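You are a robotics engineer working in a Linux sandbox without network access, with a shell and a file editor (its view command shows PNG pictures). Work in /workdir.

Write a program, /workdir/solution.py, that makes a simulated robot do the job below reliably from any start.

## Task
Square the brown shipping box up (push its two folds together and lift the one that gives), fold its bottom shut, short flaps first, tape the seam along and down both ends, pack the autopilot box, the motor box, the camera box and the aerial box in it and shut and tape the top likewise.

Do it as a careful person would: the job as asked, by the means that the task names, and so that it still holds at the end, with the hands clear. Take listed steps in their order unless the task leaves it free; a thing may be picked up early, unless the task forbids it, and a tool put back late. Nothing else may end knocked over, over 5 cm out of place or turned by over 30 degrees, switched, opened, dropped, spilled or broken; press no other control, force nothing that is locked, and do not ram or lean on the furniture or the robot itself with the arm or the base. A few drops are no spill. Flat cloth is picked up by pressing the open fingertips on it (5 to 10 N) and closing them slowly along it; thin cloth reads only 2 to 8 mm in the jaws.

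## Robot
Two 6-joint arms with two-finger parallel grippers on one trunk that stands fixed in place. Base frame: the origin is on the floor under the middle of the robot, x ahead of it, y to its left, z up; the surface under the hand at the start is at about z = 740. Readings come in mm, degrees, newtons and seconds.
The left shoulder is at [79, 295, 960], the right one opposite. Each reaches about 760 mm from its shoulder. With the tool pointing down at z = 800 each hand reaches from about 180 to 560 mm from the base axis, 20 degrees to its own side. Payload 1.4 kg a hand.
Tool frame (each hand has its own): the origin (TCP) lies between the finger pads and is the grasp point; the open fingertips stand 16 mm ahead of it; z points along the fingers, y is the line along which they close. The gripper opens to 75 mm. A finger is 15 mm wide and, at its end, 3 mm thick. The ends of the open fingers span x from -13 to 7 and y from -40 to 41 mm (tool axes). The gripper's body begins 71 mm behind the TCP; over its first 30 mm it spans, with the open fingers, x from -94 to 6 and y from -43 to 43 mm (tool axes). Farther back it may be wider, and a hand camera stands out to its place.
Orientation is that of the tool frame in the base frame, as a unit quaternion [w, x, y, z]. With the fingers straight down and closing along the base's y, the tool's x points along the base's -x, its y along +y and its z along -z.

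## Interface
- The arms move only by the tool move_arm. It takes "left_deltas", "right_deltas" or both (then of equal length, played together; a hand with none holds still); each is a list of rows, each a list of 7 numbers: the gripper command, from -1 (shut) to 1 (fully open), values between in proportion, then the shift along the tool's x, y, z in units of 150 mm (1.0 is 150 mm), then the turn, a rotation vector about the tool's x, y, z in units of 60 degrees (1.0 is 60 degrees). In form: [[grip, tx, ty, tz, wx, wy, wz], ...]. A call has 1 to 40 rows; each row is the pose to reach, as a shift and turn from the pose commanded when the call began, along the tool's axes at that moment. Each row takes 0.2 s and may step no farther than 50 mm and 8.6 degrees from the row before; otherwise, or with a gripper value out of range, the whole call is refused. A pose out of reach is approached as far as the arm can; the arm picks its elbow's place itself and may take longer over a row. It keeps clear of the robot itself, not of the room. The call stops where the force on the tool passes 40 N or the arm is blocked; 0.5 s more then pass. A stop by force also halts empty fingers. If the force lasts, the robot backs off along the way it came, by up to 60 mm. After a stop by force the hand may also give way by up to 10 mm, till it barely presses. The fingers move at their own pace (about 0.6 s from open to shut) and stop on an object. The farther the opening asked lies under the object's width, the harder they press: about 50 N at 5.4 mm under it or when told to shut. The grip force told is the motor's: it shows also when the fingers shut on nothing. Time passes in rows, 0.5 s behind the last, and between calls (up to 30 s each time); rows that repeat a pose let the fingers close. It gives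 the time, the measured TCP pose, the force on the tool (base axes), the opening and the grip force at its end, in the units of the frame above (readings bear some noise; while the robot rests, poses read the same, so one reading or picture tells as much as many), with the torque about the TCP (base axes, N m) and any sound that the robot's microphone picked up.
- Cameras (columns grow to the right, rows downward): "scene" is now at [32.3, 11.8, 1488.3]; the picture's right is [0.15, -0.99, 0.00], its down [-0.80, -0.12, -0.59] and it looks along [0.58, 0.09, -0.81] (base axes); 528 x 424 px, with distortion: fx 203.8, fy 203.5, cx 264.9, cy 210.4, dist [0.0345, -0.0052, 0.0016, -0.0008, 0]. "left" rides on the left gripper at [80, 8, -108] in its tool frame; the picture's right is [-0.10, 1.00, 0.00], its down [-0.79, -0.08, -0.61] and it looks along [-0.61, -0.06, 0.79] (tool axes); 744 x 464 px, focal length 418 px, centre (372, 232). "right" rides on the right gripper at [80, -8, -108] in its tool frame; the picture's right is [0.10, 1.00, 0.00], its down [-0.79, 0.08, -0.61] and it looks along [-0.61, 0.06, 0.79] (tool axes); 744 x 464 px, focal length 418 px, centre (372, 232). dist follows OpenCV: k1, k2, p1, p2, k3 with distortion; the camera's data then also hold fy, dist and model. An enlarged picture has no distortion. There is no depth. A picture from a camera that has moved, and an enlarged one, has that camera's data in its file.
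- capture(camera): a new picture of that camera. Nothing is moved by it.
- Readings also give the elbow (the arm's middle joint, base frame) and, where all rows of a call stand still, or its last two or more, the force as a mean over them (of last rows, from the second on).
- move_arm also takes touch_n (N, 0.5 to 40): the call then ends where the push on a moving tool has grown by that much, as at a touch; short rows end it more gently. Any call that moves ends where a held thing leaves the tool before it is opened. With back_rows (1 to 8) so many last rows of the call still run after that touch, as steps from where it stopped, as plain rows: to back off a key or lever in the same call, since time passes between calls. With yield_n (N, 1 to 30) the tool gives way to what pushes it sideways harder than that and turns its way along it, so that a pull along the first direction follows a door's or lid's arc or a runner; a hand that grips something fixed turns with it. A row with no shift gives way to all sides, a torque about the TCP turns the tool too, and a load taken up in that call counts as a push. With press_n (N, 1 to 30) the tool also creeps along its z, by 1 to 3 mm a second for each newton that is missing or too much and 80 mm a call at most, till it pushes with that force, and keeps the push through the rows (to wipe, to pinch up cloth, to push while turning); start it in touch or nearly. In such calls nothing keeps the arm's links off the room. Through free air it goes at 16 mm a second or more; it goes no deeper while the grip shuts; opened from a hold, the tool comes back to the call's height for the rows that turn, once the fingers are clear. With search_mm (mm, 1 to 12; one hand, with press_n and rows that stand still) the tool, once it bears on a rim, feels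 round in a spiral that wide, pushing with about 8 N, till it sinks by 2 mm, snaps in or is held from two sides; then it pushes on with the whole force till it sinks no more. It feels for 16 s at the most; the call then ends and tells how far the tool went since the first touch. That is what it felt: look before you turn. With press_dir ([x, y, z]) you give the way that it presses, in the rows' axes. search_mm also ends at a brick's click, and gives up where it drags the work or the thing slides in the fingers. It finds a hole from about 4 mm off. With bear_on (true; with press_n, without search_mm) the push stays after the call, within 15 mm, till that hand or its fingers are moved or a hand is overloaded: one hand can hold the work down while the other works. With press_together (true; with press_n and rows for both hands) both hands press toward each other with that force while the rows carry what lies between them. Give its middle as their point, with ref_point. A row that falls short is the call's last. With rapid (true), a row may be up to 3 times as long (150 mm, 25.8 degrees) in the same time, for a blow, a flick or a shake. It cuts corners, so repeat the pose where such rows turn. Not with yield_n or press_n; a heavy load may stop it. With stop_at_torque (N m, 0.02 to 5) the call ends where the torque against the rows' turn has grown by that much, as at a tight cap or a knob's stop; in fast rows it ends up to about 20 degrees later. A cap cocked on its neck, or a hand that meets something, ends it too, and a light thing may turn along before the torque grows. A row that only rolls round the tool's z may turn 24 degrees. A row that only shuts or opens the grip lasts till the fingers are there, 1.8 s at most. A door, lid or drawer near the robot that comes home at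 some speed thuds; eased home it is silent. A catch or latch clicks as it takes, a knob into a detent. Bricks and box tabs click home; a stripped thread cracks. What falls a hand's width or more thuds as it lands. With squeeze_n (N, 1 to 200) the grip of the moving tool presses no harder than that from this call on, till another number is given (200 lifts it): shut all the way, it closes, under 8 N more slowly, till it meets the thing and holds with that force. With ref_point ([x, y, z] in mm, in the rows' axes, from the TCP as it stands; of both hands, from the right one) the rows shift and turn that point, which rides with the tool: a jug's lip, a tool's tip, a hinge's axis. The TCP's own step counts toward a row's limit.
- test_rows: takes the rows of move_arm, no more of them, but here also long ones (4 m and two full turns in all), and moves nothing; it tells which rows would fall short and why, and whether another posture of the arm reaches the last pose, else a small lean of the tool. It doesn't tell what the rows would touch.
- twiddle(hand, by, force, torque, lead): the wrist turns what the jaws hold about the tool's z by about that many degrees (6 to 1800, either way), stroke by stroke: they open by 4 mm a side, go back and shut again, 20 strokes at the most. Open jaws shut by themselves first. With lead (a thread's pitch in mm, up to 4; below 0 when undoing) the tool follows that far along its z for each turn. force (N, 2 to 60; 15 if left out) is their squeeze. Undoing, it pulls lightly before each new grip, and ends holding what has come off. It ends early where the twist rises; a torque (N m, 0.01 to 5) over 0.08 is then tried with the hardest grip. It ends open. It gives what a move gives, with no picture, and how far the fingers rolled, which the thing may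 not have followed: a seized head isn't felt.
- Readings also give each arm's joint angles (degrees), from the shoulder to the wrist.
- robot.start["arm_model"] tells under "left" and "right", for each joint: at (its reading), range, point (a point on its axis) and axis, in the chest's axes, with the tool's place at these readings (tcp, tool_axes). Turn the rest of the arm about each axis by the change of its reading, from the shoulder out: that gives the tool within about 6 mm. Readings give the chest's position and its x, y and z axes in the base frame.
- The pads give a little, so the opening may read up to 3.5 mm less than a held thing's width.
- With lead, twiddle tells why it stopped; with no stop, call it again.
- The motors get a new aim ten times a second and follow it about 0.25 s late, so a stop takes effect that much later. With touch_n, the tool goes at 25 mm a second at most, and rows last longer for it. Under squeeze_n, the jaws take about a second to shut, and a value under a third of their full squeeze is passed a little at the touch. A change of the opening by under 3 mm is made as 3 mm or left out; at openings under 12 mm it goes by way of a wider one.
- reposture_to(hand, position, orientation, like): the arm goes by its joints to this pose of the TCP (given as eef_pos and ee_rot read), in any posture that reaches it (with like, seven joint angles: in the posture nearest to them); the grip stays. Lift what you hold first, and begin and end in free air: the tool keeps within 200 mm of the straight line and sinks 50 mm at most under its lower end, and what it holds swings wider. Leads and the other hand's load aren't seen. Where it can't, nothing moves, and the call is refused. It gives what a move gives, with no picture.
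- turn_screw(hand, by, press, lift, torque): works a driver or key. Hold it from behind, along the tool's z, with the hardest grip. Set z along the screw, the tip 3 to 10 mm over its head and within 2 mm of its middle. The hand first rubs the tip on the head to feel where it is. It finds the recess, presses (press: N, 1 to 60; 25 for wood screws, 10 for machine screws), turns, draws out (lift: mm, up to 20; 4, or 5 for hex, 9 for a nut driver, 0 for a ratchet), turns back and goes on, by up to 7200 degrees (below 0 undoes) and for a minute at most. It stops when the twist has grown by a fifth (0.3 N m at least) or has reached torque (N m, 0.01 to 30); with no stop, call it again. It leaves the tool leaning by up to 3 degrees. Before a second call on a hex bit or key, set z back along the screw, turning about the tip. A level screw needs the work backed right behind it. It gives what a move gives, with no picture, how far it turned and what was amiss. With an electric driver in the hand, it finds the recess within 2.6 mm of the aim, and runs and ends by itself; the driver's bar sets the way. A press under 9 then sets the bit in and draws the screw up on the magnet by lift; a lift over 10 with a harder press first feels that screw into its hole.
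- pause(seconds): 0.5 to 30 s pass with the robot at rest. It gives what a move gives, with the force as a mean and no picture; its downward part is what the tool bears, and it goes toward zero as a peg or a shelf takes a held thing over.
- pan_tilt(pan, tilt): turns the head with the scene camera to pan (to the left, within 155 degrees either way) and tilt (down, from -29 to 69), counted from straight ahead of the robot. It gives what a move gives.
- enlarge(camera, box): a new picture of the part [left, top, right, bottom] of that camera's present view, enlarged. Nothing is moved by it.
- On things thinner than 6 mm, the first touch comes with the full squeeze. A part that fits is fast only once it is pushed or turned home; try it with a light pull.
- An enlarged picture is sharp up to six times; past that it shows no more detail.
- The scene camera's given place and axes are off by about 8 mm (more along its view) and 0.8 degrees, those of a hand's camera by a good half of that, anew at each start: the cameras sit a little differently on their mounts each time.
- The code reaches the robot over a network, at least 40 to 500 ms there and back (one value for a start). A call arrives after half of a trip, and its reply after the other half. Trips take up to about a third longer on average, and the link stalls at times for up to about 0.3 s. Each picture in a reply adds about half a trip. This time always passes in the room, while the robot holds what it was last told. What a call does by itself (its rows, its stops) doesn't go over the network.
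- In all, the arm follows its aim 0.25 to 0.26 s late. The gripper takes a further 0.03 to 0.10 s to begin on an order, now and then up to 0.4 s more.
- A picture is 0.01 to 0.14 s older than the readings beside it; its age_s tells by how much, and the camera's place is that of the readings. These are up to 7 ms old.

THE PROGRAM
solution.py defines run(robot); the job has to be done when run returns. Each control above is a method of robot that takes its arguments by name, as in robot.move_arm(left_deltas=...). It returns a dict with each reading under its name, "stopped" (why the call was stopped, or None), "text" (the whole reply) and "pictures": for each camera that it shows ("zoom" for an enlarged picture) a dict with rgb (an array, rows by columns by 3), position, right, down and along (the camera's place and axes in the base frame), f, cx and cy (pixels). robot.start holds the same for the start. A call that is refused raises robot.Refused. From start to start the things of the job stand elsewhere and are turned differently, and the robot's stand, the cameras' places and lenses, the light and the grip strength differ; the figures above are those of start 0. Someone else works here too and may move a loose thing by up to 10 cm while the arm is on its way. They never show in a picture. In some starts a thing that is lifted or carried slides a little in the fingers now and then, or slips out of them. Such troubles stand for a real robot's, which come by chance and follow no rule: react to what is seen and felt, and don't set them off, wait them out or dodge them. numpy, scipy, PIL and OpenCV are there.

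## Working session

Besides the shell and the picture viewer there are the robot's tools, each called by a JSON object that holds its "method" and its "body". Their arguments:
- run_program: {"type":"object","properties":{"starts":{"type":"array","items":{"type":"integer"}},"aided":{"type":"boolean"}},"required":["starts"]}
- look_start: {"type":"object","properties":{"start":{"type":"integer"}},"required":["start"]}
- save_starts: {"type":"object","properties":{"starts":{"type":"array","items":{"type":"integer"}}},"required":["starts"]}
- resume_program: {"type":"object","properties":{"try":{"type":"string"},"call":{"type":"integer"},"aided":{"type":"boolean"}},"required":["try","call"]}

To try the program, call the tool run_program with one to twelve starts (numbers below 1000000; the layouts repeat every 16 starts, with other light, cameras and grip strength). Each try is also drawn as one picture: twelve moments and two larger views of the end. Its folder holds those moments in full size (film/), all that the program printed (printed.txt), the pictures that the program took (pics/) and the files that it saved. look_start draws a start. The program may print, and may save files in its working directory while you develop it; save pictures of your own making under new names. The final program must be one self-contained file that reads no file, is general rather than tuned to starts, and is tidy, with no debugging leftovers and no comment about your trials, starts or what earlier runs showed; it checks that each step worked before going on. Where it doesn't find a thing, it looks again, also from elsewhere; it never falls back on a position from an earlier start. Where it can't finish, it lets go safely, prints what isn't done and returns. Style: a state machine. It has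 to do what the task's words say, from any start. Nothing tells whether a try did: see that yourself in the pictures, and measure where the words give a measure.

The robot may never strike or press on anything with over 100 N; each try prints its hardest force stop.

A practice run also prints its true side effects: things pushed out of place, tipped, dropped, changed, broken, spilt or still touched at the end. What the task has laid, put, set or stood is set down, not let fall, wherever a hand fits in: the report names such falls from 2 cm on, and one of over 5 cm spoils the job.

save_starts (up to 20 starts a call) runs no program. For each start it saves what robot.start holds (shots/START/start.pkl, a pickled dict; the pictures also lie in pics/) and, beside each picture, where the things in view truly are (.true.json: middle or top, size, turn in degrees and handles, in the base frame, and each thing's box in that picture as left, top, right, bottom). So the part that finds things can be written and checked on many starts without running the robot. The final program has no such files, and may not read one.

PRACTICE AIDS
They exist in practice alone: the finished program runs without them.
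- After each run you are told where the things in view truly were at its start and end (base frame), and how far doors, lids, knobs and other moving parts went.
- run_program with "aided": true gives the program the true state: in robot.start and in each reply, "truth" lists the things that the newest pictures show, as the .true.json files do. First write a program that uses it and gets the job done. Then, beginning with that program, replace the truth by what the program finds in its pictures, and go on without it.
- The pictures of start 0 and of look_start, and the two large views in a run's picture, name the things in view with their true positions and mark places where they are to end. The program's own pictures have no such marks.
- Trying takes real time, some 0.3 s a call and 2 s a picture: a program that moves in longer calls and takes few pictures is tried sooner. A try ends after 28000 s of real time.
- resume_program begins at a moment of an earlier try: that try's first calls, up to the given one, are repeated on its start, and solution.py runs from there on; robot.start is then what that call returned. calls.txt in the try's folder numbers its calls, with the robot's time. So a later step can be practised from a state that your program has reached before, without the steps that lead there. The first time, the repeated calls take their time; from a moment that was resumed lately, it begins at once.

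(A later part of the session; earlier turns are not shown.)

```bash
cd /workdir; wc -l src/*; cat src/d_job.py
```

```text
  495 src/a_arm.py
  280 src/b_eye.py
  534 src/c_job.py
  511 src/d_job.py
   80 src/e_main.py
 1900 total

    # ------------------------------------------------------------ turning the box over

    def stand(self):
        """Pinches both near short flaps of the lying box and turns it a quarter over, so that they point up."""
        rig, foot, skew = self.rig, WALL / 2 + self.box.form[1], 58 * cos(self.box.form[0])
        lying = self.box.place.moved(0, max(0.0, 445 - self.box.place.x))

        def pinch(angle, pitch, grip=SHUT, lift=0.0):
            place = lying.moved(skew, 0).toward(STANDING, angle / 90)
            turn = rz(place.yaw + 90) @ ry(angle)
            middle = place.at(0, 0, foot * sin(angle) + 77 * cos(angle) + lift)
            return {h: Aim(middle + turn @ (-108, 111 * h.side, -13), turn @ lean(0, 90 - pitch), grip) for h in self.hands}

        def entering(v, inward, heading, pitch, up=0.0):
            return {h: point_aim(lying.at(skew - h.side * (111 - inward), v, 57 + up),
                                 lean(lying.yaw + 90 - heading * h.side, 90 - pitch), gap(50), at=TIP - (0, 25 * h.side, 0))
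                    for h in self.hands}

        self.approach(self.box, entering(-139, -45, 45, 38, 25))
        rig.do(entering(-139, -10, 45, 35))
        rig.settle(*self.hands)
        rig.do(Leg(entering(-139, 17, 45, 35), step=20), Leg(entering(-120, 22, 32, 30), step=15),
               Leg(entering(-110, 24, 20, 27), step=15), Leg(pinch(0, 27, gap(50)), step=12))
        rig.settle(*self.hands, tries=1)
        rig.do(Leg(pinch(0, 27), rows=4))
        if not all(1.0 < h.width < 9 for h in self.hands):
            raise Trouble('a short flap was missed')
        half = self.choose((45, 42, 39, 36), lambda angle: [pinch(angle, 27, lift=3)])
        pitch = self.choose((-12, -15, -18, -21), lambda pitch: [pinch(90, pitch, lift=9), pinch(half, pitch, lift=3)])
        rig.do(*(pinch(angle, 27, lift=3) for angle in (15, 30, half)))
        for h in self.hands:
            rig.do(Leg({h: pinch(half, 27, gap(14), 3)[h]}, rows=3), {h: pinch(half, pitch, gap(14), 3)[h]})
            rig.settle(h, tries=1)
            rig.do(Leg({h: Aim(grip=SHUT)}, rows=3))
        rig.do(*(pinch(angle, pitch, lift=9) for angle in (60, 75, 90)))
        rig.settle(*self.hands, tries=1)
        rig.do(Leg(pinch(90, pitch, lift=-1), step=5), Leg(pinch(90, pitch, gap(30), -1), rows=3),
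               {h: aim.back(50) for h, aim in pinch(90, pitch, gap(30)).items()})
        return 'check_stand'

    def check_stand(self):
        """Tells whether the box stands or still lies."""
        self.recognise((carton, (RIM[self.end], 0.0, 0.0, 0.0)), (tube, self.box.form))
        if self.box.shape is tube:
            return 'check_square' if self.end == 'bottom' else 'stand'
        return 'short_flaps' if self.end == 'bottom' else 'pack'

    def turn(self):
        """Turns the shut box between two fingertips till both hands reach its end walls."""
        start = self.find_box()
        if abs(start.yaw + 90) < 37:
            return 'turn_over'
        goal = Place(start.x, start.y, max(start.yaw - 45, -63))

        def tips(share, off, up=0.0):
            place = start.toward(goal, share)
            return {self.left: point_aim(place.at(45, 81 + off, 152 + up), lean(place.yaw, 60, -14)),
                    self.right: point_aim(place.at(-80, -81 - off, 152 + up), lean(place.yaw + 90, 40))}

        self.approach(self.box, tips(0, 24, 50))
        self.rig.do(tips(0, 20), *(Leg(tips(share, 0), step=12) for share in (0, 0.3, 0.6, 1)), tips(1, 0),
                    tips(1, 20), tips(1, 24, 50))
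        self.box.place = goal
        return 'turn'

    def turn_over(self):
        """Lifts the shut box by two fingertips, lets it swing round them, and rolls it on till it stands open end up."""
        rig, start, end = self.rig, self.box.place.moved(0, -20), self.packing.moved(0, 20)
        edge = Place(336, self.packing.y, -90)

        def pins(place, z, force, wide=0.0):
            aims = {}
            for h in self.hands:
                inward = place.R[:, 0] * h.side
                R = place.R @ rx(20 + h.side * np.clip(-90 - place.yaw, -35, 35) / 1.9) @ ry(-33 * h.side) @ rz(90) @ DOWN
                aims[h] = point_aim(place.at(0, 0, z) - inward * (113 + wide), R, SHUT, (inward + UP * 0.05) * force)
            return aims

        self.approach(self.box, pins(start, 150, 0, 28))
        rig.do(pins(start, 90, 0, 18))
        rig.settle(*self.hands)
        rig.do(Leg(pins(start, 89, 0), step=10), Leg(pins(start, 89, 8), rows=3))
        if abs(np.linalg.norm(self.left.point() - self.right.point()) - 226) > 28:
            raise Trouble('the fingertips do not hold the box')
        rig.do(*(Leg(pins(start.toward(edge.moved(0, 20), share), z, 8), step=10) for share, z in ((0, 115), (0.2, 150), (1, 155))))
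        snap('hang')
        rig.do(*(Leg(pins(edge.moved(0, 131 * sin(angle)), 131 * cos(angle), 8), step=10) for angle in (10, 22, 34, 45)))
        snap('roll')
        rig.do(Leg(pins(end, 91, 8), step=10), pins(end, 91, 8), Leg(pins(end, 91, 0), rows=2), Leg(pins(end, 97, 0, 35), step=15))
        self.box.place = self.packing
        return 'check_over'

    def check_over(self):
        """The box has been turned over if it stands and its taped end no longer shows."""
        self.box.form = (RIM['bottom'], 90.0, 90.0, 90.0)
        self.recognise((carton, self.box.form), (tube, (90.0, CARD)))
        if self.box.shape is carton and self.tape_seen() > 0.5:
            return 'turn'
        self.end = 'top'
        if self.box.shape is tube:
            return 'stand'
        self.box.form = (RIM['top'], 0.0, 0.0, 0.0)
        return 'pack'

    def on_flap(self, place, side, angle, spot, tilt, grip, press=0.0):
        """The left jaws across a long flap that is turned in by an angle, at a spot along it and off its hinge."""
        turn = place.R @ rx(side * angle)
        point = place.at(0, 75 * side, self.box.form[0] - 0.5) + turn @ (spot[0], 0, spot[1])
        return Aim(point, turn @ lean(0, tilt), grip, -UP * press)

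    def slide(self, goal):
        """Slides and turns the standing box by its right long flap."""
        h, rig, start = self.left, self.rig, self.box.place

        def pinch(tilt, share, grip, up=0.0):
            return {h: self.on_flap(start.toward(goal, share), -1, self.box.form[2], (-30, 56 + up), tilt, grip)}

        tilt = self.choose((40, 46, 52, 58, 34), lambda tilt: [pinch(tilt, s, SHUT, up) for s in (0, 1) for up in (0, 72)])
        pinch = partial(pinch, tilt)
        self.approach(self.box, pinch(0, gap(50), 62))
        rig.do(Leg(pinch(0, gap(50)), step=20))
        rig.settle(h, tries=2)
        rig.do(Leg(pinch(0, SHUT), rows=4), *(Leg(pinch(share, SHUT, 2), step=15) for share in (0.3, 0.6, 1)), pinch(1, SHUT))
        rig.settle(h, tries=2)
        rig.do(Leg(pinch(1, gap(46)), rows=3), pinch(1, gap(46), 72))
        self.box.place = goal

    def swivel(self):
        """Brings the box to where both hands can work along its seam."""
        if self.box.form[2] > 80:
            return 'hold'
        if self.find_box().near(self.taping[self.end], 16, 6):
            return 'long_flaps'
        self.slide(self.taping[self.end])
        return 'swivel'

    # ------------------------------------------------------------ folding the flaps

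    def short_flaps(self):
        """Pushes both short flaps in at once, far enough that they stay down."""
        rig, place, rim = self.rig, self.find_box((0, 15, 0, 0)), self.box.form[0]
        most, home = (152, STANDING) if self.end == 'bottom' else (145, self.packing)
        if not place.near(home, 42, 14):
            self.slide(home)
            return 'short_flaps'

        def push(angle, share=1.0, off=3.0, radius=59.0):
            aims = {}
            for h in self.hands:
                inward = place.R[:, 0] * h.side
                along, across = inward * sin(angle) + UP * cos(angle), inward * cos(angle) - UP * sin(angle)
                tip = place.at(0, 23, rim - 4) - inward * 108 + along * radius - across * off
                R = lean(bearing(inward), np.interp(angle, [0, 90, 135, 160], [50, 33, 20, 14]), 15 * h.side)
                aims[h] = point_aim(tip, R, SHUT, across * share * crease(angle) / radius)
            return aims

        self.approach(self.box, push(0, 0, 50, 62))
        rig.do(push(0, 0, 18))
        rig.settle(*self.hands)
        for angle in (0, 18, 36, 54, 72, 92, 112, 133, most):
            rig.do(Leg(push(angle), step=12))
            following = all(np.linalg.norm(h.error()) < 23 for h in self.hands)
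            if not following:
                break
            for h in self.hands:
                h.correct(0.4, 2.5)
        else:
            rig.wait(4)
        snap()
        for h in self.hands:
            h.bias = np.zeros(6)
        rig.do(*(push(a, share) for a, share in ((120, 0.5), (90, 0), (50, 0)) if a < angle), push(15, 0, 20, 85))
        self.box.form = (rim, 0.6 * angle, 0.0, 0.0)
        if not following:
            raise Trouble('a short flap does not follow the finger')
        return 'ready_gun'

    def long_flaps(self):
        """Pinches each long flap at its near end and creases it, bearing down so that the box does not tip."""
        h, rig = self.left, self.rig

        def tilted(tilt, angle, grip, back=0.0, press=0.0):
            aim = self.on_flap(self.box.place, side, angle, (-104, 51), tilt, grip, press)
            return {h: aim.back(back) if back else aim}

        for index, side, tilts in ((2, -1, range(72, 53, -2)), (3, 1, range(80, 57, -2))):
            rest = self.box.form[index]
            if rest > 38:
                continue
            ends = (rest, SHUT, 46), (42, SHUT, 46), (74, SHUT)
            pinch = partial(tilted, self.choose(tilts, lambda tilt: [tilted(tilt, *end) for end in ends]))
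            self.approach(self.box, pinch(rest, gap(48), 46))
            rig.do(Leg(pinch(rest, gap(48)), step=20))
            rig.settle(h, tries=2)
            rig.do(Leg(pinch(rest, SHUT), rows=4))
            if not 1.0 < h.width < 9:
                raise Trouble('a long flap was missed')
            self.box.reform(index, 22.0)
            rig.do(*(pinch(angle, SHUT, press=8) for angle in np.linspace(rest, 74, 4)))
            rig.wait(4)
            snap()
            creased = h.width > 1.0 and h.error()[2] < 28
            rig.do(pinch(42, SHUT, press=6), Leg(pinch(42, SHUT), rows=2), Leg(pinch(42, gap(19)), rows=3), pinch(42, gap(19), 46))
            if not creased:
                raise Trouble('a long flap was not creased')
            self.box.reform(index, 42.0)
        return 'hold'

    def hold(self):
        """Presses both long flaps shut under the spread fingers of the left hand."""
        h, rig, place, rim = self.left, self.rig, self.find_box(), self.box.form[0]
        if self.box.form[2] > 80 and self.tape_seen() < 0.25:
            self.box.form = (rim, 90.0, 50.0, 50.0)
            place = self.find_box()

        def press(z, opening, force):
            return {h: point_aim(place.at(-56, 0, rim + 1.5 + z), lean(place.yaw, 40), gap(opening), -UP * force)}

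        self.approach(self.box, press(90, 75, 0))
        rig.do(press(55, 75, 0))
        rig.settle(h)
        rig.do(Leg(press(38, 75, 5), step=10), Leg(press(24, 58, 12), step=7), Leg(press(3, 46, 18), step=7),
               Leg(press(3, 46, 18), rows=3))
        if abs(h.error()[2]) > 14:
            raise Trouble('the long flaps do not shut')
        self.box.form = (rim, 90.0, 90.0, 90.0)
        self.glance(self.box)
        return 'tape'

    # ------------------------------------------------------------ the tape gun

    @staticmethod
    def gun_aim(place, jaws, grip):
        return Aim(place.at(*HANDLE + UP * GUN_MIDDLE), place.R @ jaws, grip)

    def take_gun(self, jaws):
        h, rig = self.right, self.rig
        down = self.gun_aim(self.gun.place, jaws, gap(60))
        self.approach(self.gun, {h: down.back(60)})
        rig.settle(h)
        rig.do(Leg({h: down}, step=18))
        rig.settle(h, tries=2)
        if h.error()[2] < 9:
            rig.do(Leg({h: Aim(grip=SHUT)}, rows=4))
        if not 16 < h.width < 28:
            rig.do(Leg({h: Aim(grip=gap(60))}, rows=3), {h: down.back(60)})
            raise Trouble('the tape gun was missed')
        parts = vec([*ROLL, 50], [*ROLLER, 20], [105, -30, 0, 30], [-140, -17, 0, 20], [-95, -17, 0, 20])
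        h.bear(5.5, vec(55, 17, 0) @ jaws, np.c_[(parts[:, :3] - HANDLE) @ jaws, parts[:, 3]])
        self.held, self.gun_jaws = self.gun, jaws
        rig.do(Leg({h: down.shifted(UP * 40, SHUT)}, rows=3))

    def leave_gun(self, place):
        h, rig = self.right, self.rig
        down = self.gun_aim(place, self.gun_jaws, SHUT)
        self.travel({h: down.shifted(UP * 40)})
        rig.settle(h, tries=1)
        rig.do(Leg({h: down}, step=8))
        h.bear()
        self.gun.place, self.held = place, None
        rig.do(Leg({h: down}, rows=2), Leg({h: Aim(grip=gap(60))}, rows=3), {h: down.back(70, gap(60))})
        self.stand_aside(h)

    def move_gun(self, goal):
        """Carries the gun to a place or, if it lies out of the hand's grasp, drags it nearer by its roll."""
        h, rig, place = self.right, self.rig, self.gun.place

        def leeway(jaws):
            return h.leeway(*(self.gun_aim(p, jaws, SHUT).shifted(UP * z) for p in (place, goal) for z in (0, 46)))

        def tip(tilt, share, z, press=0.0):
            point = place.at(*ROLL + UP * (2 * GUN_MIDDLE + z)) + way * share
            return {h: point_aim(point, lean(h.azimuth(point), tilt), SHUT, press * (0.55 * unit(way) - UP))}

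        jaws = max(CARRYING, key=lambda jaws: min(leeway(jaws), 8))
        if leeway(jaws) > -3:
            self.take_gun(jaws)
            self.leave_gun(goal)
            return
        way = goal.at(*ROLL) - place.at(*ROLL)
        way = way * min(1.0, 130 / np.linalg.norm(way))
        tip = partial(tip, self.choose(range(10, 65, 6), lambda tilt: [tip(tilt, s, z) for s in (0, 1) for z in (0, 40)]))
        self.approach(self.gun, tip(0, 40))
        rig.do(tip(0, 16), Leg(tip(0, -6, 2), step=5), Leg(tip(1, -6, 9), step=10), Leg(tip(1, -6), rows=2), tip(1, 40))

    def gun_at(self, place, mm, deg):
        self.park(self.right)
        return self.locate(self.gun).near(place, mm, deg)

    def ready_gun(self):
        """Lays the gun so that it can be taken for taping."""
        if self.gun_at(GUN_REST, 40, 14):
            return 'swivel'
        self.move_gun(GUN_REST)
        return 'ready_gun'

    def stow_gun(self):
        if self.gun_at(self.gun_home, 25, 12):
            return 'finish'
        self.move_gun(self.gun_home)
        return 'stow_gun'

    # ------------------------------------------------------------ taping

    def roller_aim(self, spot, pitch, push=(0, 0, 0)):
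        """The gun's roller at a spot, counted from the middle of the box's top, the gun pitched down by an angle."""
        place = self.box.place
        point = place.at(*spot + vec(0, self.drift + self.steer, self.box.form[0] + 1.5))
        aim = point_aim(point, place.R @ ry(pitch) @ rx(90) @ HUNG, SHUT, place.R @ push, self.roller)
        return {self.right: aim, **self.pinning(push[0])}

    def pinning(self, against=0.0):
        """The aim of the left fingertip, if it pins the box against a push of the roller."""
        return {self.left: self.pin.shifted(0, push=self.box.place.R @ (-0.55 * against, 0, -11))} if self.pin else {}

    def eased(self, h):
        return Leg({**self.pinning(), h: h.aim.shifted(0)}, rows=2)

    def lateness(self, stretch):
        """How much later than thought the roller meets the box. That tells how the gun sits in the hand."""
        h, inward = self.right, self.box.place.R @ stretch.inward
        late = h.error() @ inward
        self.roller, self.yielded = self.roller - h.R.T @ inward * late, self.yielded + late
        if abs(self.yielded) > 45:
            raise Trouble('the roller does not find the box')
        return late

    def progress(self, stretch):
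        spot = self.box.place.local(self.right.point(self.roller)) - UP * (self.box.form[0] + 1.5)
        return (spot - stretch.start) @ stretch.ahead

    def press_roller(self, stretch, along, *before, force=ROLLING):
        """Presses the roller on a spot of a stretch, and tells whether the tape was heard to take."""
        if not self.rig.go(*before, self.roller_aim(*stretch.spot(along), force * stretch.inward)):
            raise Trouble('the tape gun is held up')
        self.rolled = along
        return 'rip' in self.rig.heard

    def set_roller(self, stretch, along):
        """Lifts the roller and presses it on again."""
        h, self.steer = self.right, 0.0
        lifted = h.aim.shifted(-14 * self.box.place.R @ stretch.inward)
        return self.press_roller(stretch, along, self.eased(h), {h: lifted}, Leg(self.roller_aim(*stretch.spot(along, 14)), rows=2),
                                 Leg(self.roller_aim(*stretch.spot(along)), step=8))

    def land(self, stretch):
        """Sets the roller on the start of a stretch, feeling where the box is while the push grows."""
        self.stretch, self.rips, self.ripped_at, self.steer, self.yielded = stretch, 0, -2.0, 0.0, 0.0
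        self.rig.do(self.eased(self.right), self.roller_aim(*stretch.spot(0, 22)))
        self.rig.settle(self.right, tries=2)
        for force in (3, 5.5, ROLLING, ROLLING, ROLLING):
            touch = [Leg(self.roller_aim(*stretch.spot(0)), step=8)] if force == 3 else []
            self.rips += self.press_roller(stretch, 0, *touch, force=force)
            if abs(self.lateness(stretch)) < 4 and force == ROLLING:
                return

    def seek(self, stretch, along):
        """Sets the roller down beside its line till the tape takes, and then nearer to the middle of the tape's bed."""
        first = self.drift
        for k, drift in enumerate((0, 8, 16, -8, 24, -16, 32, -24, 40)[0 if self.rips else 1:]):
            self.drift, spot = first + drift, min(along + k, stretch.length - 3)
            if self.set_roller(stretch, spot):
                self.drift += 11 * np.sign(drift)
                self.rips, self.ripped_at = self.rips + 1 + (drift and self.set_roller(stretch, spot)), spot - 2
                return
            if self.right.error() @ self.box.place.R @ stretch.inward > 14:
                break
        self.drift = first
        raise Trouble('the tape does not take')

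    def roll(self, stretch, rips):
        """Rolls on along a stretch till so many rips of the unwinding tape have been heard on it, or its last one."""
        while self.rips < rips and self.ripped_at < stretch.length - RIP:
            due = min(self.ripped_at + RIP + 8, stretch.length)
            if not self.rips or self.progress(stretch) > due:
                self.seek(stretch, due - 2 if self.rips else 0)
            elif self.rolled > self.progress(stretch) + 38:
                raise Trouble('the roller is stuck')
            else:
                if self.press_roller(stretch, self.rolled + 5):
                    self.rips, self.ripped_at = self.rips + 1, self.progress(stretch)
                error = self.right.error() @ self.box.place.R
                if error @ stretch.inward > 12:
                    return
                self.steer = np.clip(self.steer - 0.3 * (self.steer + error[1]), -12, 12)
                self.lateness(stretch)

    def tape(self):
        """Takes the gun, feels with it for the top of the box, and tapes up the far wall."""
        self.take_gun(TAKEN)
        self.roller, self.drift = (ROLLER - HANDLE) @ HUNG, -5.0
        self.travel(self.roller_aim(*BRINK.spot(0, 45)))
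        self.land(BRINK)
        self.rig.do(self.eased(self.right), self.roller_aim(*BRINK.spot(0, 26)), self.roller_aim((152, 0, 30), 85))
        self.rig.snaps = 0
        self.land(FAR_WALL)
        self.drift += 7 * bool(self.rips)
        self.roll(FAR_WALL, 3)
        self.roller = self.roller + GIVE * self.right.R.T @ self.box.place.R @ FAR_WALL.inward
        self.rig.do(self.eased(self.right), self.roller_aim((138, 0, -4), 85), self.roller_aim((132, 0, 34), 85))
        return 'tape_seam'

    def tape_seam(self):
        """Tapes along the seam; the left hand lets go once the tape holds the flaps."""
        left, place = self.left, self.box.place
        self.land(SEAM)
        self.roll(SEAM, 5)
        self.rig.do(self.eased(left), {left: left.aim.shifted(place.R @ (-45, 25, 25))},
                    {left: left.aim.shifted(place.R @ (-125, 135, 75), SHUT)})
        self.stand_aside(left)
        self.roll(SEAM, 12)
        return 'tape_end'

    def tape_end(self):
        """Pins the box, tapes down the near wall, and tips the gun till its blade cuts the tape."""
        left, right, rig, place = self.left, self.right, self.rig, self.box.place
        pin = point_aim(place.at(-30, 38, self.box.form[0] + 1.5), lean(place.yaw - 68, 55) @ rz(-45))
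        rig.do(self.eased(right), {right: right.aim.shifted(place.R @ (-10, 0, 16))}, self.roller_aim((-148, 0, 26), 32),
               self.roller_aim(*NEAR_WALL.spot(0, 32)))
        self.travel({left: pin.shifted(UP * 30)})
        rig.settle(left, tries=1)
        self.pin = pin
        rig.do(Leg({left: pin}, step=10), self.pinning())
        self.land(NEAR_WALL)
        self.roll(NEAR_WALL, 3)
        snap('near')
        self.whole, spot = not rig.snaps, NEAR_WALL.spot(self.progress(NEAR_WALL) + 3)[0]
        for pitch in (45, 52, 58):
            if not rig.snaps:
                rig.do(self.roller_aim(spot, pitch, (4, 0, 0)))
        rig.do(self.eased(right), self.roller_aim(spot + (-32, 0, 5), 42))
        self.pin = None
        rig.do(Leg({left: pin}, rows=3), {left: pin.shifted(UP * 30)})
        self.stand_aside(left)
        rig.do(self.roller_aim((-152, 0, 45), 50))
        self.stretch = None
        return 'check_tape'

    def check_tape(self):
        """Puts the gun down. The tape must show all along the seam, and not have snapped before it was cut."""
        if self.held:
            self.leave_gun(GUN_REST)
        self.find_box()
        if not self.whole or self.tape_seen() < 0.95:
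            return 'ready_gun'
        return 'turn' if self.end == 'bottom' else 'stow_gun'

    def tape_seen(self):
        """The share of the seam that shows the tape's colour."""
        view = self.look_for(self.box, self.box.solids()[0], 40)
        spots = np.stack(np.meshgrid(np.arange(-100.0, 101, 4), np.arange(-10.0, 11, 4), self.box.form[0] + CARD), -1)[:, :, 0]
        shares = view.sample(view.any('orange'), self.box.place.all(spots)).mean(axis=0)
        log('   taped', ''.join(str(int(s * 9)) for s in shares))
        return np.mean(shares > 0.4)

    # ------------------------------------------------------------ packing

    def pack(self):
        """Puts the next small box in."""
        if not self.loose:
            return 'short_flaps'
        h, rig, item = self.left, self.rig, self.loose[0]
        self.park(h)
        place = self.locate(self.box)
        if not place.near(self.packing, 24, 7):
            self.slide(self.packing)
            return 'pack'
        grasp = self.packing_grasp(item, self.locate(item), self.blocks(item))
        if not grasp:
            if not (self.shift(item, [self.box.block()]) or self.fetch(item)):
                raise Trouble('the %s box cannot be reached' % item.name)
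            return 'pack'
        self.pick(item, grasp)
        u, v, tilt, side, along = PACKING[item.name]

        def over(share, up):
            turn = place.R @ rx(side * share)
            middle = place.at(u - 8 * np.sign(u) * (1 - share), v * share, 2 * CARD + up + item.form[1] / 2 * abs(sin(side * share)))
            return Aim(middle - shift + turn @ (along, 0, grasp.point[2]), turn @ lean(0, max(tilt, (up - 140) / 3)), SHUT)

        shift = np.zeros(3)
        self.approach(self.box, {h: over(0.3, 195)})
        rig.settle(h)
        shift = self.sight_held(item, grasp)
        way = [over(0.3, 188), over(0.45, 125), over(1, 58)]
        try:
            rig.do(*(Leg({h: aim}, step=18) for aim in way))
            rig.settle(h, tries=1)
            rig.do(Leg({h: over(1, 14)}, step=12), Leg({h: over(1, -3)}, step=6))
            snap('in', ['left'])
            if not grasp.holds(h) or h.error()[2] > 18:
                raise Trouble('the %s box does not get to the floor' % item.name)
        except Trouble:
            self.relax()
            rig.go(*(Leg({h: aim}, step=15) for aim in way[::-1] if aim.p[2] > h.aim.p[2] or aim is way[0]))
            raise
        h.bear()
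        self.held, wide = None, gap(grasp.width + 9)
        self.loose.remove(item)
        rig.do(Leg({h: Aim(grip=wide)}, rows=3), Leg({h: over(1, 42).shifted(0, wide)}, step=12),
               Leg({h: over(0.4, 110).shifted(0, gap(20))}, step=20), {h: over(0.3, 190).shifted(0, gap(20))}, squeeze_n=FIRM)
        snap('out', ['left'])
        log('   items', {k[:3]: (np.round(place.local(vec(*t['centre']))), round(wrap(t['yaw'] - place.yaw, 180))) for k, t in DEV['truth'].items() if k.endswith(' box') and abs(t['centre'][1]) < 150})
        return 'pack'

    def finish(self):
        """Takes the hands clear, and makes sure that the tape still holds."""
        self.park()
        self.locate(self.box)
        return None if self.tape_seen() > 0.9 else 'ready_gun'
```

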